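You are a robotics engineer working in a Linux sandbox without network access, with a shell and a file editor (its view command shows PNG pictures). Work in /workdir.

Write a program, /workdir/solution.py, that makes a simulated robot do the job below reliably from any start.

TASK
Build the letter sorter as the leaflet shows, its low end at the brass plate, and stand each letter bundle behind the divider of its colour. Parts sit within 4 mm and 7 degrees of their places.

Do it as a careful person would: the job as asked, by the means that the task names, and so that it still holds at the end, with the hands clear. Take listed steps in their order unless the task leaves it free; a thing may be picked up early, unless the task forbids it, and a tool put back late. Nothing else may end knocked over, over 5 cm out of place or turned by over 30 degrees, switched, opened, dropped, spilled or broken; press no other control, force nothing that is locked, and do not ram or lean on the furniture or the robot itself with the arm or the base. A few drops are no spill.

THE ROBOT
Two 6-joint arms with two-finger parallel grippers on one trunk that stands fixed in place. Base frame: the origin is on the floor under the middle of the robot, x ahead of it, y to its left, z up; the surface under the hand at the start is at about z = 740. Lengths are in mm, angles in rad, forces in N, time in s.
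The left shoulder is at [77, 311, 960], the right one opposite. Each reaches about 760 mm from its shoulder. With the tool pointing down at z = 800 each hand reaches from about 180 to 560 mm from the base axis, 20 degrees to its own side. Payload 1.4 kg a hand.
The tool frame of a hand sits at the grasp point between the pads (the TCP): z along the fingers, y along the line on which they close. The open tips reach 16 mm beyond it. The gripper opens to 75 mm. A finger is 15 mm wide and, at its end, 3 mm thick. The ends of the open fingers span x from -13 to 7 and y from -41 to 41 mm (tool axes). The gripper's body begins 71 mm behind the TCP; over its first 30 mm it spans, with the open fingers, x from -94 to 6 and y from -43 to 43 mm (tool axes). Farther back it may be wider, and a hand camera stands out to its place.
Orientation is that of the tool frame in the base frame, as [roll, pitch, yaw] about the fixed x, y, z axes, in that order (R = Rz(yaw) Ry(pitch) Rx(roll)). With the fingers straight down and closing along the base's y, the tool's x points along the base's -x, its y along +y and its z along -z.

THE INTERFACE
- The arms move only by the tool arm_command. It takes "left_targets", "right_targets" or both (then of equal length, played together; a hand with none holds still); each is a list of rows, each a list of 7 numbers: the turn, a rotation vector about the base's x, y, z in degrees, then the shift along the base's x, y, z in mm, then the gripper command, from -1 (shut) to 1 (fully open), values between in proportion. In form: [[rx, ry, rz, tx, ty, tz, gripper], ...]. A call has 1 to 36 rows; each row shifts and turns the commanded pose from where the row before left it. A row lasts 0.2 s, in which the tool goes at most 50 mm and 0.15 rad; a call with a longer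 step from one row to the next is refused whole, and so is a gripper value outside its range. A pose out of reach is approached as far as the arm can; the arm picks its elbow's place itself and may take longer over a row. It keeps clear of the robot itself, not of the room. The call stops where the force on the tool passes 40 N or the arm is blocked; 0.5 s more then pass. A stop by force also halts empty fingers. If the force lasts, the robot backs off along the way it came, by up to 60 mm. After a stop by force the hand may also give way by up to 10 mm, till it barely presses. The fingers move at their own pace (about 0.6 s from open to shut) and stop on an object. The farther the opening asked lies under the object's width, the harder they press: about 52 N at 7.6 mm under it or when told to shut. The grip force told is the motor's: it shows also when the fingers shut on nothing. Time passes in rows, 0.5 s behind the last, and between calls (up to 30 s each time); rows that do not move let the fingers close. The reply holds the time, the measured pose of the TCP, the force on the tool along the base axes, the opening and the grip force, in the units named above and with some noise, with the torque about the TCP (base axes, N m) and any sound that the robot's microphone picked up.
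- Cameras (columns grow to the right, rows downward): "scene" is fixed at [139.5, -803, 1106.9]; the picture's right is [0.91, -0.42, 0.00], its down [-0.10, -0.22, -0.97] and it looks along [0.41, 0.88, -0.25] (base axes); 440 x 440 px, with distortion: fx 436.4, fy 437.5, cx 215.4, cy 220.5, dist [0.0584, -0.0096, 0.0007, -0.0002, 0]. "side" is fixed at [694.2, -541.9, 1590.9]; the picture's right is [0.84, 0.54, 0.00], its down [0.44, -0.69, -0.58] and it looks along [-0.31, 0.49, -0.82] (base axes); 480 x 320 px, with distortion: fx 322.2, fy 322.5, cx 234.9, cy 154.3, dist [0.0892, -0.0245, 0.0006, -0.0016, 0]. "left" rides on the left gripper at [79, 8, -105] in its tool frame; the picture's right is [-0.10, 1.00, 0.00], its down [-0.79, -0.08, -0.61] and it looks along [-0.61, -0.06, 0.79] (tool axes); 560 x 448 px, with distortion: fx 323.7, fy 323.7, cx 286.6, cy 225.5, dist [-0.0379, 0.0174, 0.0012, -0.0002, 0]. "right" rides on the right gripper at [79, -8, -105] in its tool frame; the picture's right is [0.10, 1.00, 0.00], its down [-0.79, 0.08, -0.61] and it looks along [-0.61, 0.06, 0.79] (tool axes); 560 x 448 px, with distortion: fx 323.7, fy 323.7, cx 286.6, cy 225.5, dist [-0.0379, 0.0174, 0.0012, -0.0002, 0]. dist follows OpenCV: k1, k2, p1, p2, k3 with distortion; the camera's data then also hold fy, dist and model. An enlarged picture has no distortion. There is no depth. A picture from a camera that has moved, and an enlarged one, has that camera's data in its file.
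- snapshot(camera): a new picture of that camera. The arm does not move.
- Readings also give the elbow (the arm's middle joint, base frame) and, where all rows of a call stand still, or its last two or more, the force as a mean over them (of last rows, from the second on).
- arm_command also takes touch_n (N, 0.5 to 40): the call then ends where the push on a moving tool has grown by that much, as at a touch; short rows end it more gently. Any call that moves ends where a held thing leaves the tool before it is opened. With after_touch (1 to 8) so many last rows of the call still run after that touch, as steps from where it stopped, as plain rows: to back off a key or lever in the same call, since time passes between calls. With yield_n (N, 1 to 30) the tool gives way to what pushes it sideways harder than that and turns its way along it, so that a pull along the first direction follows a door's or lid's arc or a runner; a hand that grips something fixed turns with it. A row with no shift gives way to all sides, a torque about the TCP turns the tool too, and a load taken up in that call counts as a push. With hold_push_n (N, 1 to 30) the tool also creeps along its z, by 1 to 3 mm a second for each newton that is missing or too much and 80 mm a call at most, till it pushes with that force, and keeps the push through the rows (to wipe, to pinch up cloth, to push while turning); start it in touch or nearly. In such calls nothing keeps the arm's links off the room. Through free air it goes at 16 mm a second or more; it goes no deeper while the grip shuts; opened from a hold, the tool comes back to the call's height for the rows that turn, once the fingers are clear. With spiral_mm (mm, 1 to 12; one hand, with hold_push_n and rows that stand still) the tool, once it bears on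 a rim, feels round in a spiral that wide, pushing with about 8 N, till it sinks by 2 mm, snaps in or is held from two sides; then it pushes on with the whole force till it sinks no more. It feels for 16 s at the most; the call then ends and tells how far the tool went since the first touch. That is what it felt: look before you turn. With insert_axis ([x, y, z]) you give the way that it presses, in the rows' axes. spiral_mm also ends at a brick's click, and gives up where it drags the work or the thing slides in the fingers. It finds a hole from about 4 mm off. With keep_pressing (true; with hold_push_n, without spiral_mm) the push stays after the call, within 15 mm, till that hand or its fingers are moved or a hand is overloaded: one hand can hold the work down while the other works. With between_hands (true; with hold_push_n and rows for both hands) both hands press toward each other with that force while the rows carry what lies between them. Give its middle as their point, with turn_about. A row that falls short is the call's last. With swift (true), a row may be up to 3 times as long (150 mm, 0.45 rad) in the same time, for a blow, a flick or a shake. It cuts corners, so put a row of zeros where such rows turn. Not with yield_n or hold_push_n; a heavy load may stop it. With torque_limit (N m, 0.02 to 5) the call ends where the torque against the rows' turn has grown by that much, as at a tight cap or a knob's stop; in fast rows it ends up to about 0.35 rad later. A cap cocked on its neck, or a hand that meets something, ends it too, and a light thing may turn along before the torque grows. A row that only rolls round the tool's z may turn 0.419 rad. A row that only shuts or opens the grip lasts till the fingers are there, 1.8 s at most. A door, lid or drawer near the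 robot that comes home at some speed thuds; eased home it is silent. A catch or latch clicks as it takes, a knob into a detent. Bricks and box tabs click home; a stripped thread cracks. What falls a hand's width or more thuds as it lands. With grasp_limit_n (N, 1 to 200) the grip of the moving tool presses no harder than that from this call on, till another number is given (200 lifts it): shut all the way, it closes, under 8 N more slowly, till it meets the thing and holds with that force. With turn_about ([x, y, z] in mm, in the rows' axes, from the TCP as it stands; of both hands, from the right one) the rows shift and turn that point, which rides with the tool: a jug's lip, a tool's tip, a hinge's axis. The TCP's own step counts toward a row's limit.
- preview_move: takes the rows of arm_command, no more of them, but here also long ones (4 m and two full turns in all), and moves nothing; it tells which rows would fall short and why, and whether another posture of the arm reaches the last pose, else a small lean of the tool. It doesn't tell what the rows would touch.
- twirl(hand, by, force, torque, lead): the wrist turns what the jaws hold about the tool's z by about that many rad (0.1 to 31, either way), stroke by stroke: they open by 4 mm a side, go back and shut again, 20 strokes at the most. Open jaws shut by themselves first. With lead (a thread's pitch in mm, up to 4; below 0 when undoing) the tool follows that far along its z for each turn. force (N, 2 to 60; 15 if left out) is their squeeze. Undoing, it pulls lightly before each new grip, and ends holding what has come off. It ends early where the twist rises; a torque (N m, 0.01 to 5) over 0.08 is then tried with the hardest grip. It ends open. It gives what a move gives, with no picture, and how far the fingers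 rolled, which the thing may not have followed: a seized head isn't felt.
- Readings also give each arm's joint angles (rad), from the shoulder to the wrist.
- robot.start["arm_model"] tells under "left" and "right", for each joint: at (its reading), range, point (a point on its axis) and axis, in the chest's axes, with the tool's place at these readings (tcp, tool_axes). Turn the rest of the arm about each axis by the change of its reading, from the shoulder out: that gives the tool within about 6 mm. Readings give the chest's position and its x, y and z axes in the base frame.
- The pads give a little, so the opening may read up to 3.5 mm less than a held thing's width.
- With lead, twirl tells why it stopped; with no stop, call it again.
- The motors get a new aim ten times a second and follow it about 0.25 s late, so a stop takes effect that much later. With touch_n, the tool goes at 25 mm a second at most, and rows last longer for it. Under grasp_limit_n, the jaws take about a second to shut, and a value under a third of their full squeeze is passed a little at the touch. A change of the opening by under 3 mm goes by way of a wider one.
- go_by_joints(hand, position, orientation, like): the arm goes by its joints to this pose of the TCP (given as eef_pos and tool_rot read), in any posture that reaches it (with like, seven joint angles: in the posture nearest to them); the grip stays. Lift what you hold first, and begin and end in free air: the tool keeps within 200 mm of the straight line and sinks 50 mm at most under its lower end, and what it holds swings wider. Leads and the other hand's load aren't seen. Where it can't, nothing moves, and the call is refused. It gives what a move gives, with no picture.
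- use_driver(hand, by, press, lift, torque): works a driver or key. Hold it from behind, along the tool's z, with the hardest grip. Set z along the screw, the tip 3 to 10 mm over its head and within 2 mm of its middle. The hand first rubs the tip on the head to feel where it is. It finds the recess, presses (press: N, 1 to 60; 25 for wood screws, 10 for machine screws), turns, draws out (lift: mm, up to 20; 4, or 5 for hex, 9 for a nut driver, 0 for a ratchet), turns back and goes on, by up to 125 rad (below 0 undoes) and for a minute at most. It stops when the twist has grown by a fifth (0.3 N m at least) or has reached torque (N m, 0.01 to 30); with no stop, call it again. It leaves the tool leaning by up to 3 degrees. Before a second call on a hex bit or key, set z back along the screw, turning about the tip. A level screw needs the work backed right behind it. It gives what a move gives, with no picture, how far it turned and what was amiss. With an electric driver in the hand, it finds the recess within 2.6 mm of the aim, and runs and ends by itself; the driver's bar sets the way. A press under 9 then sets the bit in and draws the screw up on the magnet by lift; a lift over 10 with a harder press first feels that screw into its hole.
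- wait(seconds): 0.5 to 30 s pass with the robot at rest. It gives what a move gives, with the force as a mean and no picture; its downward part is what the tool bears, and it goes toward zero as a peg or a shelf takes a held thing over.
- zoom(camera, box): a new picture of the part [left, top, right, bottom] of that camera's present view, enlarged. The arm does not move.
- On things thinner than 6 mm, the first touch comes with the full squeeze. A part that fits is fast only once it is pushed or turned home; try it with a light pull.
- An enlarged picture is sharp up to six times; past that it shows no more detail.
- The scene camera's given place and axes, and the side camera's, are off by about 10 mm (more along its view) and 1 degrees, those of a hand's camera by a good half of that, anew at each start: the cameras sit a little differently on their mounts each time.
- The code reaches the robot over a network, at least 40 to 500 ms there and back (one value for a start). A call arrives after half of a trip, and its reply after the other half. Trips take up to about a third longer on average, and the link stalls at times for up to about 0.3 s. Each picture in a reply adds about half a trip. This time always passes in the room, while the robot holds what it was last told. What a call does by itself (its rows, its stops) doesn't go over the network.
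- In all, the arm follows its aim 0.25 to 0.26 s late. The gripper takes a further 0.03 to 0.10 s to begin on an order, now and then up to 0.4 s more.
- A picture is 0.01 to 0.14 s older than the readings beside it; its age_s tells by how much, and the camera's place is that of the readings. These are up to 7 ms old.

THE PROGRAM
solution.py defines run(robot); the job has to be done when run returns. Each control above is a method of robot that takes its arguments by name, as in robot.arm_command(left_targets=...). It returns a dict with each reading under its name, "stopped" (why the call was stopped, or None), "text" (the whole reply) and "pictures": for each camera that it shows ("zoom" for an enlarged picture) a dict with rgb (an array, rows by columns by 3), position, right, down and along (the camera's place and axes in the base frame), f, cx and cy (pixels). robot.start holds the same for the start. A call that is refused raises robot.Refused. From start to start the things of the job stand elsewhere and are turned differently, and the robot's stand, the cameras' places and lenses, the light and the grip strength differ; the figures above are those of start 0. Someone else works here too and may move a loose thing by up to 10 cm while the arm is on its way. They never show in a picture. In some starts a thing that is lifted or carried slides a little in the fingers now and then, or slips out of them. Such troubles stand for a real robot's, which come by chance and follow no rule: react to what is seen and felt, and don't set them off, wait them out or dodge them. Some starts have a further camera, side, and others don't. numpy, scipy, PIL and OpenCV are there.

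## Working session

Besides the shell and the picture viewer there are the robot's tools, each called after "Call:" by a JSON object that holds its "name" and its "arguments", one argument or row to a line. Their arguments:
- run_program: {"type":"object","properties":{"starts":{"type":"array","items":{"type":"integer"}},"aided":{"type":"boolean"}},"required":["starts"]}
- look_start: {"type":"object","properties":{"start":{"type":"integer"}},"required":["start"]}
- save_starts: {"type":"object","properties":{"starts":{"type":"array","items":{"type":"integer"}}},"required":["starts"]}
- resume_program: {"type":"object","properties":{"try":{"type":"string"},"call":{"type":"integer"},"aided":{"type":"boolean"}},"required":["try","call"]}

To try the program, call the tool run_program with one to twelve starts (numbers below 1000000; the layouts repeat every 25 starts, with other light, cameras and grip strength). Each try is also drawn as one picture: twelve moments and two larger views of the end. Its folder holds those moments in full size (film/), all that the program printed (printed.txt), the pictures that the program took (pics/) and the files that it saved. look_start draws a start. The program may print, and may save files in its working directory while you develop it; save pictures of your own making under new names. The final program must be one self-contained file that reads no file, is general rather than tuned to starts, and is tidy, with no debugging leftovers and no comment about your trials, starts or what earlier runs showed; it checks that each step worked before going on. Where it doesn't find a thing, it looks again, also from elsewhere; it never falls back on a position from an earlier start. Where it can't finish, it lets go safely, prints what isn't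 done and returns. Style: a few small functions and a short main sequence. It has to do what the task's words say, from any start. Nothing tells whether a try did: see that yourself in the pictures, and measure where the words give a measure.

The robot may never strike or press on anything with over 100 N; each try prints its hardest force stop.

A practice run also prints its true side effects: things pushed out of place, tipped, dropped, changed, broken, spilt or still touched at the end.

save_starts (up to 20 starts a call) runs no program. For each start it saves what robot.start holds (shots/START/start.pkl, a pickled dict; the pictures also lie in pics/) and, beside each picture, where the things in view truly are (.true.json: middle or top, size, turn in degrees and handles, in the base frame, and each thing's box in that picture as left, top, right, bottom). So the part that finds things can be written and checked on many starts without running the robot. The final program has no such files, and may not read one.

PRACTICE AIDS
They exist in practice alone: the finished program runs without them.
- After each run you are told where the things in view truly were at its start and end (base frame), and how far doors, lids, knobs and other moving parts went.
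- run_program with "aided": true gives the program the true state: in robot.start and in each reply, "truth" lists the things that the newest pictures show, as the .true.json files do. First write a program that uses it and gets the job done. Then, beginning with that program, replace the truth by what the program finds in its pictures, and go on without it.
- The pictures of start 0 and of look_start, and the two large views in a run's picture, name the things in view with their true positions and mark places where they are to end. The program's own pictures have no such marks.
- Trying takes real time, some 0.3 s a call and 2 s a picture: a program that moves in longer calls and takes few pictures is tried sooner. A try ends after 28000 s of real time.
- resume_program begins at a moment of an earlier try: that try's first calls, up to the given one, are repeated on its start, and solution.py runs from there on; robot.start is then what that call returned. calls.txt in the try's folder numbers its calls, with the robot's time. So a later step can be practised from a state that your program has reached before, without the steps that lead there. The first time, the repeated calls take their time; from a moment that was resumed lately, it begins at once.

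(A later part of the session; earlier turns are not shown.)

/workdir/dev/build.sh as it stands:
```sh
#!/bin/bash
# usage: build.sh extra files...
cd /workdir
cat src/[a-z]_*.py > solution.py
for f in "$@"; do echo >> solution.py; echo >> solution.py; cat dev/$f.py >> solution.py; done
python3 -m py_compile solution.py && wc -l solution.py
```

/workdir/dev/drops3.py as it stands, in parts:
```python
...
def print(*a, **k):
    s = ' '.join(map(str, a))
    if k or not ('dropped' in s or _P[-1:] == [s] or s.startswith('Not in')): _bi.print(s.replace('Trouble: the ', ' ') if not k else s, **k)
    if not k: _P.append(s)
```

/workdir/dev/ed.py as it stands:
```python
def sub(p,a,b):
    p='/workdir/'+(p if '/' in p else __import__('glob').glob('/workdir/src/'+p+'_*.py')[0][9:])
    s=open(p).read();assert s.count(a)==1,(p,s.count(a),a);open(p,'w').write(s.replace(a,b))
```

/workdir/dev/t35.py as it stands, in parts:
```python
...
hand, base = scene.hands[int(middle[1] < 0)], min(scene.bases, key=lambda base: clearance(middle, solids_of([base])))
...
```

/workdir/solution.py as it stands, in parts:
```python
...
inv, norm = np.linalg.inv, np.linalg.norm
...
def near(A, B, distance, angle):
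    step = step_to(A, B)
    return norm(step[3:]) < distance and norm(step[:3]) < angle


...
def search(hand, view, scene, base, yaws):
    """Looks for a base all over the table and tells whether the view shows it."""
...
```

```bash
cd /workdir; python3 - <<'E'
import re,glob,numpy as np
big=[]
for f in sorted(glob.glob('runs/04[5-9]_*/log.txt')+glob.glob('runs/05[0-6]_*/log.txt')):
    L=open(f).read().split('\n'); sliding=drag=False
    for a,b in zip(L,L[1:]):
        if re.search(r' slide (plinth|board|letter)',a): sliding=True
        if sliding and 'take width' in a: drag=True
        if 'slide dragged' in a or '!! slide' in a: sliding=drag=False
        m=re.search(r'follow . \d+ -> .* lag \[(.*?)\]',a)
        if m and not drag and (' sight ' in b or ' watch ' in b):
            v=np.array(m[1].split(),float); big.append((np.linalg.norm(v[3:]),np.linalg.norm(v[:3]),f,a.split()[0],a.split('F')[-1]))
print(len(big), np.percentile([b[0] for b in big],[50,90,99]), np.percentile([b[1] for b in big],[50,90,99]))
for b in sorted(big,reverse=True)[:40]: print('%.1f %.1f %s %s %s'%b)
E
dev/build.sh; awk 'length>130' solution.py | wc -l
```

```text
7867 [ 1.90262976  3.71079506 13.42814863] [0.42426407 0.72801099 1.96814046]
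57.7 13.9 runs/048_start17/log.txt 66  [-5 1 -2]
53.3 12.5 runs/051_start17/log.txt 60  [-7 0 -2]
49.7 11.8 runs/051_start17/log.txt 96  [2 0 -1]
49.2 11.3 runs/051_start17/log.txt 58  [-5 0 -2]
41.0 9.7 runs/051_start17/log.txt 94  [-3 0 -2]
38.5 9.0 runs/048_start17/log.txt 64  [1 -1 -1]
36.8 9.2 runs/051_start17/log.txt 291  [-1 1 -1]
31.6 7.3 runs/051_start17/log.txt 56  [-4 0 -2]
31.1 7.5 runs/049_start8/log.txt 63  [-4 0 -2]
27.7 7.6 runs/049_start8/log.txt 67  [-4 0 -2]
26.6 6.6 runs/053_start312/log.txt 105  [-4 -1 -1]
26.2 7.0 runs/056_start14/log.txt 150  [3 8 6]
25.5 7.1 runs/056_start14/log.txt 148  [3 8 7]
25.3 6.3 runs/053_start312/log.txt 107  [1 -1 -1]
25.1 5.3 runs/055_start409/log.txt 215  [1 7 20]
24.7 6.6 runs/049_start8/log.txt 65  [-3 0 -2]
24.6 8.4 runs/051_start17/log.txt 235  [-4 2 -1]
24.3 6.4 runs/056_start14/log.txt 146  [3 8 8]
24.2 2.3 runs/049_start10/log.txt 319  [-3 -3 33]
24.1 7.8 runs/051_start17/log.txt 222  [-3 2 -2]
23.9 1.2 runs/053_start303/log.txt 216  [2 3 34]
23.8 2.7 runs/056_start18/log.txt 544  [1 1 30]
23.5 5.7 runs/048_start17/log.txt 62  [-5 -1 -1]
23.4 5.7 runs/051_start17/log.txt 310  [-2 0 -2]
22.2 1.6 runs/049_start10/log.txt 250  [-3 -4 38]
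22.2 6.0 runs/056_start14/log.txt 144  [3 7 5]
22.1 1.0 runs/051_start3/log.txt 180  [1 4 31]
21.9 5.2 runs/051_start17/log.txt 307  [-3 1 -2]
21.8 2.6 runs/051_start17/log.txt 261  [2 0 -0]
21.8 5.4 runs/051_start17/log.txt 288  [2 -1 -0]
21.6 5.6 runs/050_start12/log.txt 84  [-4 0 -2]
21.5 5.4 runs/050_start12/log.txt 82  [0 0 -0]
21.0 3.2 runs/056_start18/log.txt 231  [0 2 28]
20.7 2.4 runs/056_start18/log.txt 436  [0 2 29]
20.4 2.2 runs/056_start18/log.txt 541  [2 2 29]
20.1 5.0 runs/051_start17/log.txt 245  [-4 2 -3]
20.1 1.4 runs/048_start17/log.txt 273  [-3 2 28]
19.5 2.3 runs/056_start18/log.txt 549  [-1 1 24]
19.0 4.8 runs/050_start12/log.txt 80  [0 -1 -0]
18.4 5.1 runs/056_start14/log.txt 142  [3 5 4]
1808 solution.py
0
```

```bash
cd /workdir; for a in "051_start17 50 66" "049_start8 58 72" "053_start312 100 112" "050_start12 76 90" "051_start17 218 250"; do set -- $a; echo == $1; awk -v a=$2 -v b=$3 '($1>=a && $1<=b)' runs/$1/log.txt | grep -v ' sight ' | cut -c1-140; done
```

```text
== 051_start17
 50   93     grip l 16.0 -> 16.1
 51   95     follow l 4 -> [346.8 174.5 880.5] lag [-0.3 -0.2 0.2 -1 -1.3 1.4] F [0 0 -0]
 52   95   slide dragged [0 0 -0.4 -25.5 -0.6 0]
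 52   95   plinth_slide None
 53  104   follow l 13 -> [570.9 239.1 894.1] lag [-0.3 -0.2 0.2 -0.1 -1.8 1] F [-3 1 -1]
 54  109   follow r 20 -> [255.6 -209.9 990.6] lag [0.2 -0.2 0.2 -0.2 -0.6 -0.2] F [0 0 -1]
 54  109   take left first rail x -60 lean 10
 56  111    follow l 2 -> [610.4 240.8 877.7] lag [1.1 7.2 0 -30.7 5.1 -5.4] F [-4 0 -2]
 58  114    follow l 3 -> [608.8 242.2 877.6] lag [1.6 11.2 -0.1 -48.1 7.3 -7.4] F [-5 0 -2]
 60  116    follow l 3 -> [590.2 245.6 868.9] lag [1.8 12.4 0 -52.7 7.4 -2.3] F [-7 0 -2]
 62  117    TEXT left hand out of reach, approached as far as the arm can: row 1 (row 1: joint 4 at its end (1 is at the shoulder); short by
 63  118    follow l 1 -> [580.1 247.4 871.4] lag [0.1 1.5 0 -3.5 -0.1 5.1] F [4 -1 -0]
 63  118    !! follow the left arm has come to the end of its reach
 63  118    !! take the left arm has come to the end of its reach
 63  118   !! build the left arm has come to the end of its reach
 63  118  recover
 63  118  build first rail
 63  118   plinth_slide None
 64  126   follow l 9 -> [581.5 205.2 889.4] lag [0.1 1 -0.8 -3.4 0 5.3] F [-4 0 0]
 65  128   follow r 4 -> [253.4 -213.1 1021.5] lag [-0.3 0.2 0 0 -0.6 -0.6] F [0 1 1]
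 65  128   take left first rail x -20 lean 40
== 049_start8
 59  108    follow l 2 -> [582 291.5 874.1] lag [0.5 2.4 0.3 -8.9 2.2 -1.7] F [-3 -1 -1]
 61  109    follow l 2 -> [578 293.6 874.3] lag [0.3 3.3 0.4 -12.4 2 -0.9] F [2 0 0]
 63  111    follow l 2 -> [592.1 293.5 878.3] lag [0.5 7.5 0.5 -30.6 2.3 -4.8] F [-4 0 -2]
 65  113    follow l 2 -> [568.9 294.1 871.7] lag [0.4 6.6 0.4 -24.5 2.5 -1.3] F [-3 0 -2]
 67  114    follow l 2 -> [575.9 293.5 873.8] lag [0.7 7.6 0.1 -27.6 2.5 -0.7] F [-4 0 -2]
 69  115    TEXT left hand out of reach, approached as far as the arm can: row 1 (row 1: joint 4 at its end (1 is at the shoulder); short by
 70  116    follow l 1 -> [579.1 292.2 862.9] lag [0.2 1 0 -2.1 1.3 11.1] F [1 0 -0]
 70  116    !! follow the left arm has come to the end of its reach
 70  116    !! take the left arm has come to the end of its reach
 70  116   !! build the left arm has come to the end of its reach
 70  116  recover
 70  116  build first rail
 70  116   plinth_slide None
 71  124   follow l 9 -> [549.8 175.8 894] lag [0.4 0.9 0 -1.7 2.1 10.3] F [2 0 0]
 72  126   follow r 5 -> [250.9 -196.6 1023.5] lag [-0.5 0.4 -0.5 -0.5 -0.8 -0.7] F [0 1 -0]
 72  126   take left first rail x 60 lean 10
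== 053_start312
100  203   follow l 28 -> [570.6 193.1 893.3] lag [-0.1 -0.4 0 -2.6 -2 -1] F [-3 0 0]
101  206   follow r 9 -> [301.3 -253.8 988.4] lag [-0.4 -0.5 0.4 1.2 1.7 -0.4] F [0 1 0]
101  206   take left first rail x 20 lean 40
103  208    follow l 2 -> [578.4 193.4 872.7] lag [-0.1 1.6 0.1 -4.7 0.3 0.7] F [2 0 0]
105  210    follow l 2 -> [595.2 192 876.6] lag [0.6 6.6 0.3 -26.3 3.4 -1.6] F [-4 -1 -1]
107  212    follow l 3 -> [573.8 196.6 870.4] lag [0.6 6.3 0.1 -25 3.1 2.6] F [1 -1 -1]
109  215    follow l 4 -> [557.8 196.1 822.5] lag [1.3 2.8 0.4 -10 3.3 -0.5] F [3 -1 1]
111  217    follow l 2 -> [558.3 195 818.4] lag [0.5 0.6 0.4 -2 1.6 -0.1] F [1 0 1]
== 050_start12
 76  155   follow r 10 -> [300.6 -259.7 986.9] lag [-0.2 -0.5 0.5 -0.5 -1.7 -0.4] F [1 0 1]
 76  155   take left first rail x 20 lean 40
 78  157    follow l 2 -> [582.4 193.2 877.3] lag [0.3 3.9 0.2 -16.3 1.7 -1.9] F [-3 0 -2]
 80  159    follow l 2 -> [570.3 196.1 875.5] lag [0.3 4.8 0.2 -18.7 2.3 -2.5] F [0 -1 -0]
 82  160    follow l 2 -> [568.5 195.4 874] lag [0.3 5.4 0.4 -21.3 2.7 -1.6] F [0 0 -0]
 84  162    follow l 2 -> [565.5 196 874.7] lag [0.3 5.6 0.2 -21.5 1.7 -1.2] F [-4 0 -2]
 86  165    follow l 4 -> [551.9 196.2 818.2] lag [0.5 2.3 0.4 -9.1 1 -0.5] F [-1 0 -0]
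 88  167    follow l 2 -> [551.4 196.4 820.1] lag [0.1 0.2 0.3 -0.8 -0.1 -1.2] F [4 1 0]
 90  169    follow l 2 -> [560.3 195 819.7] lag [0 0.1 0.1 -0.5 -1.2 -1.3] F [3 0 -1]
== 051_start17
218  413    watch 0.83 0.92 off [-1.6 1.8 -0.2 -0.3 -1.9 63.1] hold [1.9 -0.8 0.3 -3.1 2 4] err [-2.3 -1.1 -4] yaw -0.2 tilt 4
219  415    follow l 2 -> [489.7 13.8 917] lag [3 3.5 0.4 -10.1 4 0.2] F [1 -1 -1]
221  415    watch 0.68 0.86 off [0.6 0.5 -0.5 1.8 9 46.4] hold [0.8 -0.8 0 -6.7 0.9 6.8] err [1.6 -0.5 1.4] yaw -0.5 tilt 0
222  417    follow l 2 -> [508.7 5.9 924.9] lag [4.5 6.3 0.4 -21.3 9.8 -5.5] F [-3 2 -2]
224  417    watch 0.72 0.89 off [-3.2 1.3 0.3 -4.4 -14.5 51.1] hold [0.8 -0.8 0.2 -6.2 0.5 6.4] err [0.6 -1.1 1.1] yaw -0.7 tilt 4
225  419    TEXT left hand out of reach, approached as far as the arm can: row 1 (row 1: joint 4 at its end (1 is at the shoulder); short by
226  420    follow l 1 -> [496.9 14.2 918] lag [0.6 0.1 -0.1 3.9 -4.1 5.4] F [2 -1 0]
226  420    !! follow the left arm has come to the end of its reach
226  420    !! put the left arm has come to the end of its reach
226  420   !! build the left arm has come to the end of its reach
226  420  recover
226  420  build black divider
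226  420   plinth_slide None
227  426   follow r 4 -> [307.5 -204.7 1063] lag [0 0 -0.2 0.1 -1.7 -0.1] F [0 0 0]
228  426   put black divider
229  427    follow l 1 -> [496.7 14.4 917.9] lag [0.6 0.1 -0.1 4.1 -4.3 5.5] F [2 -2 1]
231  427    watch 0.83 0.92 off [-2 0.9 0.5 1.4 0.4 44.2] hold [-0.4 -1.1 0.2 -5.8 -0.8 7.7] err [-0.5 -0.4 0.2] yaw -0.5 tilt 2
232  429    follow l 3 -> [508.3 6 941.3] lag [2.7 3 -0.1 -7 2 2.2] F [1 -1 -1]
234  429    watch 0.85 0.93 off [-5.1 2.9 0 -6.3 -16.5 70.5] hold [0 -1.2 0.4 -4.7 -0.8 5.2] err [0.2 0.2 0.2] yaw -0.1 tilt 6
235  431    follow l 2 -> [511.9 4.3 945.7] lag [4.8 6.9 0 -22.4 9.5 -3.4] F [-4 2 -1]
237  431    watch 0.87 0.93 off [-6.5 3 -0.2 -6.4 -21.4 74.7] hold [-0.1 -1.2 0.4 -4.7 -1 5.4] err [-0.3 -0.1 0.3] yaw -0.3 tilt 7
238  433    TEXT left hand out of reach, approached as far as the arm can: row 2 (row 2: joint 4 at its end (1 is at the shoulder); short by
239  434    follow l 1 -> [507.4 9.1 938.9] lag [1.5 1.7 -0.3 -1.9 -1.5 7.7] F [3 -1 1]
239  434    !! follow the left arm has come to the end of its reach
239  434    !! put the left arm has come to the end of its reach
239  434   !! build the left arm has come to the end of its reach
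239  434  recover
239  434  build black divider
239  434   plinth_slide None
240  440   follow r 5 -> [279 -233.5 1037.4] lag [0 -0.4 0.4 0.1 1 1.3] F [0 0 1]
241  440   put black divider
242  442    follow l 5 -> [506.2 6 934.7] lag [3.1 3.8 -0.1 -10.6 2.6 4.3] F [-4 3 -1]
244  442    watch 0.86 0.92 off [-4.1 2.6 -0.7 -4.9 -12.1 64.3] hold [0.2 -1.2 0.4 -5 -0.6 5.3] err [0.6 0 0.2] yaw -0.8 tilt 5
245  444    follow l 2 -> [514.8 -0.7 943] lag [2.5 4.3 0.3 -17.5 9.4 -3.2] F [-4 2 -3]
247  444    watch 0.83 0.92 off [-6.4 3 -0.4 -9.4 -22.2 71.1] hold [0.1 -1.2 0.4 -5 -0.8 5.4] err [-0.3 0.5 0.7] yaw -0.6 tilt 7
248  445    TEXT left hand out of reach, approached as far as the arm can: row 1 (row 1: joint 4 at its end (1 is at the shoulder); short by
249  446    follow l 1 -> [508.8 2 937] lag [-0.7 -1 -0.1 4.8 -2.8 6.2] F [-3 2 -1]
249  446    !! follow the left arm has come to the end of its reach
249  446    !! put the left arm has come to the end of its reach
249  446   !! build the left arm has come to the end of its reach
249  446  recover
249  446  build black divider
249  446   plinth_slide None
250  452   follow r 5 -> [308.4 -206.4 1062.7] lag [-0.4 0.4 -0.4 -0.5 -1 -0.2] F [0 0 -1]
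```

```bash
cd /workdir/dev; python3 - <<'E'
from ed import sub
sub('g', "if not near(hand.read, hand.aim, 15, 5):  # something is in the way", "if norm(hand.force) > 9 and not near(hand.read, hand.aim, 15, 5):  # something is in the way")
E
cd ..; dev/build.sh; grep -c "FAULT\|_log" solution.py; tail -3 solution.py; cp solution.py dev/solution_057.py
```

```text
1808 solution.py
0
        print(f'Giving up: {trouble}.')
    withdraw(scene)
    print('Not in place: ' + ', '.join(part.name for part in undone) + '.' if undone else 'The sorter is built and filled.')
```

Call:
{"name": "run_program", "arguments": {
  "starts": [411,412,413,414,415,416,417,418,419,421,422,423]
}}

```text
start 411: the program ran to its end; ended at 876 s after 432 calls; force stops 0; side effects: none; picture: runs/057_start411/film.png
truly, at the start (base frame, mm): sorter plinth middle [517.0, -47.0, 752.0], turned -99.0 degrees; stepped rail middle [593.0, 224.0, 797.0], turned -106.0 degrees; stepped rail middle [629.0, 213.0, 797.0], turned -106.0 degrees; green divider middle [522.0, 244.0, 794.0], turned -106.0 degrees; yellow divider middle [415.0, 275.0, 794.0], turned -106.0 degrees; red divider middle [558.0, 234.0, 794.0], turned -106.0 degrees; blue divider middle [451.0, 265.0, 794.0], turned -106.0 degrees; black divider middle [486.0, 254.0, 794.0], turned -106.0 degrees; green letter bundle middle [546.0, -274.0, 793.0], turned -97.0 degrees; yellow letter bundle middle [431.0, -261.0, 793.0], turned -97.0 degrees; red letter bundle middle [604.0, -281.0, 793.0], turned -97.0 degrees; blue letter bundle middle [489.0, -268.0, 793.0], turned -97.0 degrees; letter holder middle [517.0, -271.0, 753.0], turned -97.0 degrees; board holder middle [522.0, 244.0, 751.0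], turned -106.0 degrees
truly, at the end (base frame, mm): sorter plinth middle [406.0, -33.0, 752.0], turned -100.0 degrees; stepped rail middle [397.0, -82.0, 799.0], turned -10.0 degrees; stepped rail middle [415.0, 16.0, 799.0], turned -10.0 degrees; green divider middle [327.0, -19.0, 812.0], turned -101.0 degrees; yellow divider middle [366.0, -25.0, 826.0], turned -100.0 degrees; red divider middle [406.0, -32.0, 840.0], turned -100.0 degrees; blue divider middle [445.0, -40.0, 854.0], turned -100.0 degrees; black divider middle [486.0, -48.0, 868.0], turned -100.0 degrees; green letter bundle middle [346.0, -21.0, 851.0], turned -100.0 degrees; yellow letter bundle middle [386.0, -29.0, 865.0], turned -100.0 degrees; red letter bundle middle [425.0, -36.0, 879.0], turned -100.0 degrees; blue letter bundle middle [465.0, -43.0, 893.0], turned -100.0 degrees; letter holder middle [514.0, -269.0, 753.0], turned -96.0 degrees; board holder middle [528.0, 235.0, 751.0], turned -106.0 degrees
The sorter is built and filled.

start 412: the program ran to its end; ended at 1142 s after 513 calls; force stops 0; side effects: none; picture: runs/057_start412/film.png
truly, at the start (base frame, mm): sorter plinth middle [494.0, -69.0, 752.0], turned 179.0 degrees; stepped rail middle [652.0, 210.0, 797.0], turned -97.0 degrees; stepped rail middle [689.0, 205.0, 797.0], turned -97.0 degrees; green divider middle [579.0, 219.0, 794.0], turned -97.0 degrees; yellow divider middle [469.0, 232.0, 794.0], turned -97.0 degrees; red divider middle [616.0, 214.0, 794.0], turned -97.0 degrees; blue divider middle [505.0, 228.0, 794.0], turned -97.0 degrees; black divider middle [542.0, 223.0, 794.0], turned -97.0 degrees; green letter bundle middle [579.0, -292.0, 793.0],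 turned -75.0 degrees; yellow letter bundle middle [467.0, -321.0, 793.0], turned -75.0 degrees; red letter bundle middle [635.0, -277.0, 793.0], turned -75.0 degrees; blue letter bundle middle [523.0, -307.0, 793.0], turned -75.0 degrees; letter holder middle [551.0, -299.0, 753.0], turned -75.0 degrees; board holder middle [579.0, 219.0, 751.0], turned -97.0 degrees
truly, at the end (base frame, mm): sorter plinth middle [428.0, -79.0, 752.0], turned -180.0 degrees; stepped rail middle [378.0, -80.0, 799.0], turned -90.0 degrees; stepped rail middle [478.0, -79.0, 799.0], turned -90.0 degrees; green divider middle [427.0, 1.0, 812.0], turned -180.0 degrees; yellow divider middle [427.0, -39.0, 826.0], turned -180.0 degrees; red divider middle [428.0, -79.0, 840.0], turned -180.0 degrees; blue divider middle [427.0, -119.0, 854.0], turned 0.0 degrees; black divider middle [428.0, -159.0, 868.0], turned -180.0 degrees; green letter bundle middle [427.0, -19.0, 851.0], turned -179.0 degrees; yellow letter bundle middle [427.0, -59.0, 865.0], turned -179.0 degrees; red letter bundle middle [427.0, -98.0, 879.0], turned -179.0 degrees; blue letter bundle middle [428.0, -138.0, 893.0], turned -179.0 degrees; letter holder middle [550.0, -297.0, 753.0], turned -76.0 degrees; board holder middle [591.0, 215.0, 751.0], turned -98.0 degrees
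Trouble: the first rail has not gone in.
The sorter is built and filled.

start 413: the program ran to its end; ended at 1005 s after 457 calls; force stops 0; side effects: none; picture: runs/057_start413/film.png
truly, at the start (base frame, mm): sorter plinth middle [486.0, -22.0, 752.0], turned 82.0 degrees; stepped rail middle [558.0, 233.0, 797.0], turned -93.0 degrees; stepped rail middle [595.0, 232.0, 797.0], turned -93.0 degrees; green divider middle [484.0, 237.0, 794.0], turned -93.0 degrees; yellow divider middle [373.0, 242.0, 794.0], turned -93.0 degrees; red divider middle [521.0, 235.0, 794.0], turned -93.0 degrees; blue divider middle [410.0, 240.0, 794.0], turned -93.0 degrees; black divider middle [447.0, 239.0, 794.0], turned -93.0 degrees; green letter bundle middle [565.0, -278.0, 793.0], turned -101.0 degrees; yellow letter bundle middle [452.0, -256.0, 793.0], turned -101.0 degrees; red letter bundle middle [622.0, -290.0, 793.0], turned -101.0 degrees; blue letter bundle middle [509.0, -267.0, 793.0], turned -101.0 degrees; letter holder middle [537.0, -273.0, 753.0], turned -101.0 degrees; board holder middle [484.0, 237.0, 751.0], turned -93.0 degrees
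truly, at the end (base frame, mm): sorter plinth middle [408.0, -22.0, 752.0], turned 82.0 degrees; stepped rail middle [414.0, 28.0, 799.0], turned 172.0 degrees; stepped rail middle [401.0, -72.0, 799.0], turned 172.0 degrees; green divider middle [487.0, -33.0, 812.0], turned 82.0 degrees; yellow divider middle [448.0, -28.0, 826.0], turned 82.0 degrees; red divider middle [408.0, -22.0, 840.0], turned 82.0 degrees; blue divider middle [368.0, -17.0, 854.0], turned 82.0 degrees; black divider middle [328.0, -11.0, 868.0], turned 82.0 degrees; green letter bundle middle [468.0, -29.0, 851.0], turned 82.0 degrees; yellow letter bundle middle [429.0, -24.0, 865.0], turned 82.0 degrees; red letter bundle middle [387.0, -18.0, 879.0], turned 82.0 degrees; blue letter bundle middle [349.0, -13.0, 893.0], turned 82.0 degrees; board holder middle [494.0, 226.0, 751.0], turned -95.0 degrees; letter holder middle [542.0, -274.0, 753.0], turned -101.0 degrees
The sorter is built and filled.

start 414: the program ran to its end; ended at 678 s after 384 calls; force stops 0; side effects: none; picture: runs/057_start414/film.png
truly, at the start (base frame, mm): sorter plinth middle [472.0, 1.0, 752.0], turned -98.0 degrees; stepped rail middle [584.0, 239.0, 797.0], turned -105.0 degrees; stepped rail middle [620.0, 230.0, 797.0], turned -105.0 degrees; green divider middle [512.0, 258.0, 794.0], turned -105.0 degrees; yellow divider middle [405.0, 287.0, 794.0], turned -105.0 degrees; red divider middle [548.0, 249.0, 794.0], turned -105.0 degrees; blue divider middle [441.0, 277.0, 794.0], turned -105.0 degrees; black divider middle [477.0, 268.0, 794.0], turned -105.0 degrees; green letter bundle middle [502.0, -246.0, 793.0], turned -79.0 degrees; yellow letter bundle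 middle [389.0, -268.0, 793.0], turned -79.0 degrees; red letter bundle middle [559.0, -234.0, 793.0], turned -79.0 degrees; blue letter bundle middle [446.0, -257.0, 793.0], turned -79.0 degrees; letter holder middle [474.0, -251.0, 753.0], turned -79.0 degrees; board holder middle [512.0, 258.0, 751.0], turned -105.0 degrees
truly, at the end (base frame, mm): sorter plinth middle [405.0, -1.0, 752.0], turned -98.0 degrees; stepped rail middle [398.0, -51.0, 799.0], turned -8.0 degrees; stepped rail middle [413.0, 48.0, 799.0], turned -8.0 degrees; green divider middle [326.0, 10.0, 812.0], turned -98.0 degrees; yellow divider middle [366.0, 5.0, 826.0], turned -98.0 degrees; red divider middle [405.0, -2.0, 840.0], turned -98.0 degrees; blue divider middle [445.0, -7.0, 854.0], turned -98.0 degrees; black divider middle [485.0, -13.0, 868.0], turned -98.0 degrees; green letter bundle middle [346.0, 8.0, 851.0], turned -98.0 degrees; yellow letter bundle middle [386.0, 1.0, 865.0], turned -98.0 degrees; red letter bundle middle [426.0, -5.0, 879.0], turned 82.0 degrees; blue letter bundle middle [465.0, -11.0, 893.0], turned -98.0 degrees; letter holder middle [474.0, -251.0, 753.0], turned -79.0 degrees; board holder middle [508.0, 255.0, 751.0], turned -107.0 degrees
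The sorter is built and filled.

start 415: the program ran to its end; ended at 885 s after 491 calls; force stops 0; side effects: none; picture: runs/057_start415/film.png
truly, at the start (base frame, mm): sorter plinth middle [532.0, -91.0, 752.0], turned -86.0 degrees; stepped rail middle [566.0, 176.0, 797.0], turned -98.0 degrees; stepped rail middle [603.0, 171.0, 797.0], turned -98.0 degrees; green divider middle [493.0, 186.0, 794.0], turned -98.0 degrees; yellow divider middle [383.0, 201.0, 794.0], turned -98.0 degrees; red divider middle [530.0, 181.0, 794.0], turned -98.0 degrees; blue divider middle [420.0, 196.0, 794.0], turned -98.0 degrees; black divider middle [456.0, 191.0, 794.0], turned -98.0 degrees; green letter bundle middle [555.0, -331.0, 793.0], turned -102.0 degrees; yellow letter bundle middle [441.0, -306.0, 793.0], turned -102.0 degrees; red letter bundle middle [611.0, -343.0, 793.0], turned -102.0 degrees; blue letter bundle middle [498.0, -319.0, 793.0], turned -102.0 degrees; letter holder middle [526.0, -325.0, 753.0], turned -102.0 degrees; board holder middle [493.0, 186.0, 751.0], turned -98.0 degrees
truly, at the end (base frame, mm): sorter plinth middle [395.0, -51.0, 752.0], turned -97.0 degrees; stepped rail middle [390.0, -101.0, 799.0], turned -7.0 degrees; stepped rail middle [402.0, -1.0, 799.0], turned -7.0 degrees; green divider middle [316.0, -42.0, 812.0], turned -97.0 degrees; yellow divider middle [356.0, -46.0, 826.0], turned -97.0 degrees; red divider middle [395.0, -50.0, 840.0], turned -97.0 degrees; blue divider middle [435.0, -56.0, 854.0], turned -97.0 degrees; black divider middle [475.0, -61.0, 868.0], turned -97.0 degrees; green letter bundle middle [337.0, -43.0, 851.0], turned -97.0 degrees; yellow letter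 bundle middle [375.0, -48.0, 865.0], turned -97.0 degrees; red letter bundle middle [415.0, -54.0, 879.0], turned 82.0 degrees; blue letter bundle middle [456.0, -58.0, 893.0], turned -97.0 degrees; letter holder middle [528.0, -325.0, 753.0], turned -102.0 degrees; board holder middle [501.0, 183.0, 751.0], turned -99.0 degrees
Trouble: the left hand was stopped in row 13 (left hand): the held thing left the tool.
Trouble: the red divider lies where it cannot be gripped.
Trouble: the red divider lies where it cannot be gripped.
The sorter is built and filled.

start 416: the program ran to its end; ended at 735 s after 430 calls; force stops 0; side effects: none; picture: runs/057_start416/film.png
truly, at the start (base frame, mm): sorter plinth middle [500.0, -52.0, 752.0], turned -117.0 degrees; stepped rail middle [597.0, 233.0, 797.0], turned -81.0 degrees; stepped rail middle [634.0, 239.0, 797.0], turned -81.0 degrees; green divider middle [524.0, 221.0, 794.0], turned -81.0 degrees; yellow divider middle [415.0, 203.0, 794.0], turned -81.0 degrees; red divider middle [561.0, 227.0, 794.0], turned -81.0 degrees; blue divider middle [451.0, 209.0, 794.0], turned -81.0 degrees; black divider middle [488.0, 215.0, 794.0], turned -81.0 degrees; green letter bundle middle [471.0, -304.0, 793.0], turned -73.0 degrees; yellow letter bundle middle [361.0, -339.0, 793.0], turned -73.0 degrees; red letter bundle middle [527.0, -287.0, 793.0], turned -73.0 degrees; blue letter bundle middle [416.0, -321.0, 793.0], turned -73.0 degrees; board holder middle [524.0, 221.0, 751.0], turned -81.0 degrees; letter holder middle [444.0, -313.0, 753.0], turned -73.0 degrees
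truly, at the end (base frame, mm): sorter plinth middle [400.0, -27.0, 752.0], turned -96.0 degrees; stepped rail middle [395.0, -77.0, 799.0], turned -6.0 degrees; stepped rail middle [406.0, 23.0, 799.0], turned -6.0 degrees; green divider middle [321.0, -19.0, 812.0], turned -96.0 degrees; yellow divider middle [361.0, -22.0, 826.0], turned -96.0 degrees; red divider middle [400.0, -28.0, 840.0], turned -96.0 degrees; blue divider middle [440.0, -32.0, 854.0], turned -96.0 degrees; black divider middle [480.0, -36.0, 868.0], turned -96.0 degrees; green letter bundle middle [341.0, -19.0, 851.0], turned -96.0 degrees; yellow letter bundle middle [380.0, -25.0, 865.0], turned 83.0 degrees; red letter bundle middle [422.0, -28.0, 879.0], turned 84.0 degrees; blue letter bundle middle [462.0, -35.0, 893.0], turned 84.0 degrees; letter holder middle [444.0, -313.0, 753.0], turned -73.0 degrees; board holder middle [530.0, 223.0, 751.0], turned -80.0 degrees
Trouble: the right hand was stopped in row 10 (right hand): the held thing left the tool.
The sorter is built and filled.

start 417: the program ran to its end; ended at 1239 s after 549 calls; force stops 0; side effects: none; picture: runs/057_start417/film.png
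truly, at the start (base frame, mm): sorter plinth middle [523.0, -67.0, 752.0], turned -86.0 degrees; stepped rail middle [565.0, 181.0, 797.0], turned -88.0 degrees; stepped rail middle [602.0, 182.0, 797.0], turned -88.0 degrees; green divider middle [491.0, 178.0, 794.0], turned -88.0 degrees; yellow divider middle [380.0, 175.0, 794.0], turned -88.0 degrees; red divider middle [528.0, 180.0, 794.0], turned -88.0 degrees; blue divider middle [417.0, 176.0, 794.0], turned -88.0 degrees; black divider middle [454.0, 177.0, 794.0], turned -88.0 degrees; green letter bundle middle [530.0, -282.0, 793.0], turned -82.0 degrees; yellow letter bundle middle [416.0, -299.0, 793.0], turned -82.0 degrees; red letter bundle middle [588.0, -274.0, 793.0], turned -82.0 degrees; blue letter bundle middle [473.0, -290.0, 793.0], turned -82.0 degrees; letter holder middle [502.0, -286.0, 753.0], turned -82.0 degrees; board holder middle [491.0, 178.0, 751.0], turned -88.0 degrees
truly, at the end (base frame, mm): sorter plinth middle [406.0, -56.0, 752.0], turned -97.0 degrees; stepped rail middle [400.0, -106.0, 799.0], turned -7.0 degrees; stepped rail middle [412.0, -6.0, 799.0], turned -7.0 degrees; green divider middle [327.0, -47.0, 812.0], turned -97.0 degrees; yellow divider middle [366.0, -52.0, 826.0], turned -97.0 degrees; red divider middle [406.0, -56.0, 840.0], turned -97.0 degrees; blue divider middle [445.0, -61.0, 854.0], turned -97.0 degrees; black divider middle [487.0, -66.0, 868.0], turned -97.0 degrees; green letter bundle middle [347.0, -50.0, 851.0], turned -97.0 degrees; yellow letter bundle middle [386.0, -54.0, 865.0], turned -97.0 degrees; red letter bundle middle [426.0, -57.0, 879.0], turned 83.0 degrees; blue letter bundle middle [466.0, -64.0, 893.0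], turned -96.0 degrees; letter holder middle [515.0, -287.0, 753.0], turned -83.0 degrees; board holder middle [492.0, 178.0, 751.0], turned -89.0 degrees
Trouble: the left arm has come to the end of its reach.
Trouble: the board holder is not where it was.
Trouble: the grip on the blue bundle has failed.
Trouble: the grip on the red bundle has failed.
Trouble: the grip on the red bundle has failed.
Trouble: the grip on the red bundle has failed.
Trouble: the red bundle is not where it should be.
The sorter is built and filled.

start 418: the program ran to its end; ended at 709 s after 346 calls; force stops 0; side effects: none; picture: runs/057_start418/film.png
truly, at the start (base frame, mm): sorter plinth middle [462.0, -52.0, 752.0], turned -167.0 degrees; stepped rail middle [501.0, 220.0, 797.0], turned -84.0 degrees; stepped rail middle [538.0, 223.0, 797.0], turned -84.0 degrees; green divider middle [427.0, 213.0, 794.0], turned -84.0 degrees; yellow divider middle [317.0, 202.0, 794.0], turned -84.0 degrees; red divider middle [464.0, 216.0, 794.0], turned -84.0 degrees; blue divider middle [354.0, 205.0, 794.0], turned -84.0 degrees; black divider middle [390.0, 209.0, 794.0], turned -84.0 degrees; green letter bundle middle [453.0, -284.0, 793.0], turned -93.0 degrees; yellow letter bundle middle [338.0, -278.0, 793.0], turned -93.0 degrees; red letter bundle middle [511.0, -287.0, 793.0], turned -93.0 degrees; blue letter bundle middle [396.0, -281.0, 793.0], turned -93.0 degrees; letter holder middle [425.0, -282.0, 753.0], turned -93.0 degrees; board holder middle [427.0, 213.0, 751.0], turned -84.0 degrees; sorter leaflet middle [729.0, -175.0, 873.0], turned -99.0 degrees
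truly, at the end (base frame, mm): sorter plinth middle [369.0, -38.0, 752.0], turned -168.0 degrees; stepped rail middle [320.0, -48.0, 799.0], turned -78.0 degrees; stepped rail middle [418.0, -28.0, 799.0], turned -78.0 degrees; green divider middle [353.0, 40.0, 812.0], turned -168.0 degrees; yellow divider middle [361.0, 2.0, 826.0], turned -168.0 degrees; red divider middle [368.0, -38.0, 840.0], turned -168.0 degrees; blue divider middle [377.0, -77.0, 854.0], turned -168.0 degrees; black divider middle [385.0, -117.0, 868.0], turned -168.0 degrees; green letter bundle middle [358.0, 21.0, 851.0], turned -168.0 degrees; yellow letter bundle middle [365.0, -19.0, 865.0], turned -168.0 degrees; red letter bundle middle [373.0, -56.0, 879.0], turned -169.0 degrees; blue letter bundle middle [381.0, -97.0, 893.0], turned -168.0 degrees; letter holder middle [425.0, -282.0, 753.0], turned -93.0 degrees; board holder middle [427.0, 213.0, 751.0], turned -84.0 degrees
Trouble: the left hand was stopped in row 8 (left hand): the held thing left the tool.
The sorter is built and filled.

start 419: the program ran to its end; ended at 778 s after 424 calls; force stops 0; side effects: none; picture: runs/057_start419/film.png
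truly, at the start (base frame, mm): sorter plinth middle [404.0, -119.0, 752.0], turned -76.0 degrees; stepped rail middle [543.0, 176.0, 797.0], turned -95.0 degrees; stepped rail middle [580.0, 173.0, 797.0], turned -95.0 degrees; green divider middle [469.0, 183.0, 794.0], turned -95.0 degrees; yellow divider middle [358.0, 192.0, 794.0], turned -95.0 degrees; red divider middle [506.0, 179.0, 794.0], turned -95.0 degrees; blue divider middle [395.0, 189.0, 794.0], turned -95.0 degrees; black divider middle [432.0, 186.0, 794.0], turned -95.0 degrees; green letter bundle middle [446.0, -354.0, 793.0], turned -86.0 degrees; yellow letter bundle middle [330.0, -362.0, 793.0], turned -86.0 degrees; red letter bundle middle [504.0, -351.0, 793.0], turned -86.0 degrees; blue letter bundle middle [388.0, -358.0, 793.0], turned -86.0 degrees; letter holder middle [417.0, -356.0, 753.0], turned -86.0 degrees; board holder middle [469.0, 183.0, 751.0], turned -95.0 degrees; sorter leaflet middle [718.0, -198.0, 873.0], turned -87.0 degrees
truly, at the end (base frame, mm): sorter plinth middle [395.0, -56.0, 752.0], turned -97.0 degrees; stepped rail middle [390.0, -106.0, 799.0], turned -7.0 degrees; stepped rail middle [402.0, -7.0, 799.0], turned -7.0 degrees; green divider middle [316.0, -47.0, 812.0], turned -97.0 degrees; yellow divider middle [356.0, -51.0, 826.0], turned -97.0 degrees; red divider middle [395.0, -56.0, 840.0], turned -97.0 degrees; blue divider middle [435.0, -61.0, 854.0], turned -97.0 degrees; black divider middle [477.0, -66.0, 868.0], turned -97.0 degrees; green letter bundle middle [335.0, -49.0, 851.0], turned -97.0 degrees; yellow letter bundle middle [375.0, -54.0, 865.0], turned -97.0 degrees; red letter bundle middle [415.0, -60.0, 879.0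], turned -97.0 degrees; blue letter bundle middle [455.0, -65.0, 893.0], turned 83.0 degrees; letter holder middle [417.0, -356.0, 753.0], turned -86.0 degrees; board holder middle [477.0, 180.0, 751.0], turned -96.0 degrees
Trouble: the second rail has not gone in.
The sorter is built and filled.

start 421: the program ran to its end; ended at 1031 s after 430 calls; force stops 0; side effects: none; picture: runs/057_start421/film.png
truly, at the start (base frame, mm): sorter plinth middle [464.0, -77.0, 752.0], turned 17.0 degrees; stepped rail middle [538.0, 206.0, 797.0], turned -98.0 degrees; stepped rail middle [575.0, 201.0, 797.0], turned -98.0 degrees; green divider middle [465.0, 217.0, 794.0], turned -98.0 degrees; yellow divider middle [355.0, 233.0, 794.0], turned -98.0 degrees; red divider middle [502.0, 212.0, 794.0], turned -98.0 degrees; blue divider middle [392.0, 228.0, 794.0], turned -98.0 degrees; black divider middle [429.0, 222.0, 794.0], turned -98.0 degrees; green letter bundle middle [555.0, -315.0, 793.0], turned -85.0 degrees; yellow letter bundle middle [439.0, -324.0, 793.0], turned -85.0 degrees; red letter bundle middle [613.0, -310.0, 793.0], turned -85.0 degrees; blue letter bundle middle [497.0, -320.0, 793.0], turned -85.0 degrees; letter holder middle [526.0, -317.0, 753.0], turned -85.0 degrees; board holder middle [465.0, 217.0, 751.0], turned -98.0 degrees
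truly, at the end (base frame, mm): sorter plinth middle [398.0, -49.0, 752.0], turned 7.0 degrees; stepped rail middle [448.0, -43.0, 799.0], turned 97.0 degrees; stepped rail middle [349.0, -56.0, 799.0], turned 97.0 degrees; green divider middle [408.0, -129.0, 812.0], turned 7.0 degrees; yellow divider middle [404.0, -89.0, 826.0], turned 7.0 degrees; red divider middle [399.0, -49.0, 840.0], turned 7.0 degrees; blue divider middle [394.0, -10.0, 854.0], turned 7.0 degrees; black divider middle [388.0, 30.0, 868.0], turned 7.0 degrees; green letter bundle middle [406.0, -107.0, 851.0], turned 7.0 degrees; yellow letter bundle middle [401.0, -70.0, 865.0], turned 8.0 degrees; red letter bundle middle [396.0, -29.0, 879.0], turned -173.0 degrees; blue letter bundle middle [391.0, 11.0, 893.0], turned 7.0 degrees; board holder middle [472.0, 202.0, 751.0], turned -98.0 degrees; letter holder middle [542.0, -319.0, 753.0], turned -85.0 degrees
Trouble: the plinth is not where it was.
The sorter is built and filled.

start 422: the program ran to its end; ended at 888 s after 399 calls; force stops 0; side effects: none; picture: runs/057_start422/film.png
truly, at the start (base frame, mm): sorter plinth middle [437.0, -21.0, 752.0], turned 1.0 degrees; stepped rail middle [536.0, 240.0, 797.0], turned -81.0 degrees; stepped rail middle [572.0, 246.0, 797.0], turned -81.0 degrees; green divider middle [463.0, 228.0, 794.0], turned -81.0 degrees; yellow divider middle [353.0, 211.0, 794.0], turned -81.0 degrees; red divider middle [499.0, 234.0, 794.0], turned -81.0 degrees; blue divider middle [390.0, 217.0, 794.0], turned -81.0 degrees; black divider middle [426.0, 222.0, 794.0], turned -81.0 degrees; green letter bundle middle [471.0, -292.0, 793.0], turned -99.0 degrees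; yellow letter bundle middle [356.0, -273.0, 793.0], turned -99.0 degrees; red letter bundle middle [528.0, -301.0, 793.0], turned -99.0 degrees; blue letter bundle middle [413.0, -282.0, 793.0], turned -99.0 degrees; letter holder middle [442.0, -287.0, 753.0], turned -99.0 degrees; board holder middle [463.0, 228.0, 751.0], turned -81.0 degrees
truly, at the end (base frame, mm): sorter plinth middle [416.0, -22.0, 752.0], turned -10.0 degrees; stepped rail middle [466.0, -30.0, 799.0], turned 80.0 degrees; stepped rail middle [367.0, -12.0, 799.0], turned 80.0 degrees; green divider middle [402.0, -100.0, 812.0], turned -10.0 degrees; yellow divider middle [410.0, -61.0, 826.0], turned -10.0 degrees; red divider middle [416.0, -22.0, 840.0], turned -10.0 degrees; blue divider middle [424.0, 18.0, 854.0], turned -10.0 degrees; black divider middle [431.0, 59.0, 868.0], turned -10.0 degrees; green letter bundle middle [405.0, -80.0, 851.0], turned -10.0 degrees; yellow letter bundle middle [412.0, -41.0, 865.0], turned -10.0 degrees; red letter bundle middle [419.0, -1.0, 879.0], turned -10.0 degrees; blue letter bundle middle [427.0, 38.0, 893.0], turned 170.0 degrees; letter holder middle [442.0, -287.0, 753.0], turned -99.0 degrees; board holder middle [476.0, 231.0, 751.0], turned -80.0 degrees
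The sorter is built and filled.

start 423: the program ran to its end; ended at 1216 s after 592 calls; force stops 0; side effects: none; picture: runs/057_start423/film.png
truly, at the start (base frame, mm): sorter plinth middle [589.0, -65.0, 752.0], turned 82.0 degrees; stepped rail middle [604.0, 219.0, 797.0], turned -103.0 degrees; stepped rail middle [640.0, 211.0, 797.0], turned -103.0 degrees; green divider middle [532.0, 236.0, 794.0], turned -103.0 degrees; yellow divider middle [424.0, 261.0, 794.0], turned -103.0 degrees; red divider middle [568.0, 227.0, 794.0], turned -103.0 degrees; blue divider middle [460.0, 253.0, 794.0], turned -103.0 degrees; black divider middle [496.0, 244.0, 794.0], turned -103.0 degrees; green letter bundle middle [549.0, -320.0, 793.0], turned -89.0 degrees; yellow letter bundle middle [433.0, -322.0, 793.0], turned -89.0 degrees; red letter bundle middle [607.0, -319.0, 793.0], turned -89.0 degrees; blue letter bundle middle [491.0, -321.0, 793.0], turned -89.0 degrees; letter holder middle [520.0, -321.0, 753.0], turned -89.0 degrees; board holder middle [532.0, 236.0, 751.0], turned -103.0 degrees
truly, at the end (base frame, mm): sorter plinth middle [443.0, -84.0, 752.0], turned 90.0 degrees; stepped rail middle [443.0, -34.0, 799.0], turned 180.0 degrees; stepped rail middle [442.0, -134.0, 799.0], turned 180.0 degrees; green divider middle [523.0, -84.0, 812.0], turned 90.0 degrees; yellow divider middle [483.0, -85.0, 826.0], turned 90.0 degrees; red divider middle [443.0, -84.0, 840.0], turned 90.0 degrees; blue divider middle [403.0, -84.0, 854.0], turned 90.0 degrees; black divider middle [361.0, -84.0, 868.0], turned 90.0 degrees; green letter bundle middle [505.0, -84.0, 851.0], turned -90.0 degrees; yellow letter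 bundle middle [462.0, -85.0, 865.0], turned 90.0 degrees; red letter bundle middle [420.0, -84.0, 879.0], turned 89.0 degrees; blue letter bundle middle [382.0, -84.0, 893.0], turned 90.0 degrees; letter holder middle [528.0, -317.0, 753.0], turned -88.0 degrees; board holder middle [547.0, 238.0, 751.0], turned -106.0 degrees
Trouble: the first rail has not stayed in its place.
The sorter is built and filled.
```

```bash
cd /workdir; ls runs/057_start417 runs/057_start417/film; cat > /tmp/m057.py <<'E'
import numpy as np
# plinth x y yaw; rails; dividers g y r b k; bundles g y r b
D={411:[(406,-33,-100),(397,-82),(415,16),(327,-19),(366,-25),(406,-32),(445,-40),(486,-48),(346,-21),(386,-29),(425,-36),(465,-43)],
412:[(428,-79,-180),(378,-80),(478,-79),(427,1),(427,-39),(428,-79),(427,-119),(428,-159),(427,-19),(427,-59),(427,-98),(428,-138)],
413:[(408,-22,82),(414,28),(401,-72),(487,-33),(448,-28),(408,-22),(368,-17),(328,-11),(468,-29),(429,-24),(387,-18),(349,-13)],
414:[(405,-1,-98),(398,-51),(413,48),(326,10),(366,5),(405,-2),(445,-7),(485,-13),(346,8),(386,1),(426,-5),(465,-11)],
415:[(395,-51,-97),(390,-101),(402,-1),(316,-42),(356,-46),(395,-50),(435,-56),(475,-61),(337,-43),(375,-48),(415,-54),(456,-58)],
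416:[(400,-27,-96),(395,-77),(406,23),(321,-19),(361,-22),(400,-28),(440,-32),(480,-36),(341,-19),(380,-25),(422,-28),(462,-35)],
417:[(406,-56,-97),(400,-106),(412,-6),(327,-47),(366,-52),(406,-56),(445,-61),(487,-66),(347,-50),(386,-54),(426,-57),(466,-64)],
418:[(369,-38,-168),(320,-48),(418,-28),(353,40),(361,2),(368,-38),(377,-77),(385,-117),(358,21),(365,-19),(373,-56),(381,-97)],
419:[(395,-56,-97),(390,-106),(402,-7),(316,-47),(356,-51),(395,-56),(435,-61),(477,-66),(335,-49),(375,-54),(415,-60),(455,-65)],
421:[(398,-49,7),(448,-43),(349,-56),(408,-129),(404,-89),(399,-49),(394,-10),(388,30),(406,-107),(401,-70),(396,-29),(391,11)],
422:[(416,-22,-10),(466,-30),(367,-12),(402,-100),(410,-61),(416,-22),(424,18),(431,59),(405,-80),(412,-41),(419,-1),(427,38)],
423:[(443,-84,90),(443,-34),(442,-134),(523,-84),(483,-85),(443,-84),(403,-84),(361,-84),(505,-84),(462,-85),(420,-84),(382,-84)]}
nom=np.array([(50,0),(-50,0)]+[(0,y) for y in(-80,-40,0,40,80,-60,-20,20,60)])
for s,v in D.items():
    x,y,a=v[0];a=np.radians(a);R=np.array([[np.cos(a),-np.sin(a)],[np.sin(a),np.cos(a)]])
    e=np.linalg.norm((np.array(v[1:])-(x,y))@R-nom,axis=1);print(s,e.round(1),'max %.1f'%e.max())
E
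python3 /tmp/m057.py; python3 - <<'E'
import cv2,glob,numpy as np
ims=[]
for d in sorted(glob.glob('/workdir/runs/057_*')):
    f=sorted(glob.glob(d+'/film/*'))
    im=cv2.imread(d+'/film.png')[400:600,1020:1220]
    g=[x for x in f if 'scene' in x or True]
    im=cv2.imread(g[11]) if len(g)>11 else im
    im=cv2.resize(im,(440,440)); cv2.putText(im,d[-3:],(5,25),0,.8,(0,255,255),2); ims.append(im)
cv2.imwrite('/tmp/o.jpg',np.vstack([np.hstack(ims[i:i+4]) for i in (0,4,8)]))
E
```

```text
runs/057_start417:
calls.txt
film
film.png
pics
printed.txt
solution.py

runs/057_start417/film:
00_0s.png
01_51s.png
02_99s.png
03_146s.png
04_214s.png
05_297s.png
06_412s.png
07_571s.png
08_803s.png
09_946s.png
10_1108s.png
11_1239s.png
411 [0.4 0.4 0.2 1.2 1.  0.4 1.6 1.8 0.6 0.8 0.4] max 1.8
412 [1.  0.  1.  1.  0.  1.  0.  1.  1.  1.4 1. ] max 1.4
413 [1.1 0.5 0.3 0.6 0.  0.7 0.8 1.5 1.4 1.7 0.8] max 1.7
414 [0.5 1.2 0.3 0.7 1.  0.6 1.2 0.8 1.1 1.7 1.7] max 1.7
415 [1.2 1.  0.9 0.7 1.  0.3 0.6 1.7 0.6 0.6 1.5] max 1.7
416 [0.4 0.8 0.7 1.1 1.  0.8 0.8 1.9 0.1 2.4 2.9] max 2.9
417 [0.4 0.4 0.9 0.9 0.  0.7 1.6 1.4 0.5 1.4 0.8] max 1.6
418 [0.4 0.4 0.7 0.9 1.  0.3 1.  1.5 0.6 1.6 0.6] max 1.6
419 [1.2 1.1 0.9 0.7 0.  0.3 2.6 0.5 0.5 1.6 1.7] max 2.6
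421 [0.4 1.1 0.6 1.2 1.  1.1 0.5 1.7 1.3 0.5 0.5] max 1.7
422 [1.  1.3 0.8 1.  0.  1.2 2.5 1.2 0.9 1.4 1.1] max 2.5
423 [0.  1.  0.  1.  0.  0.  2.  2.  1.4 3.  1. ] max 3.0
```

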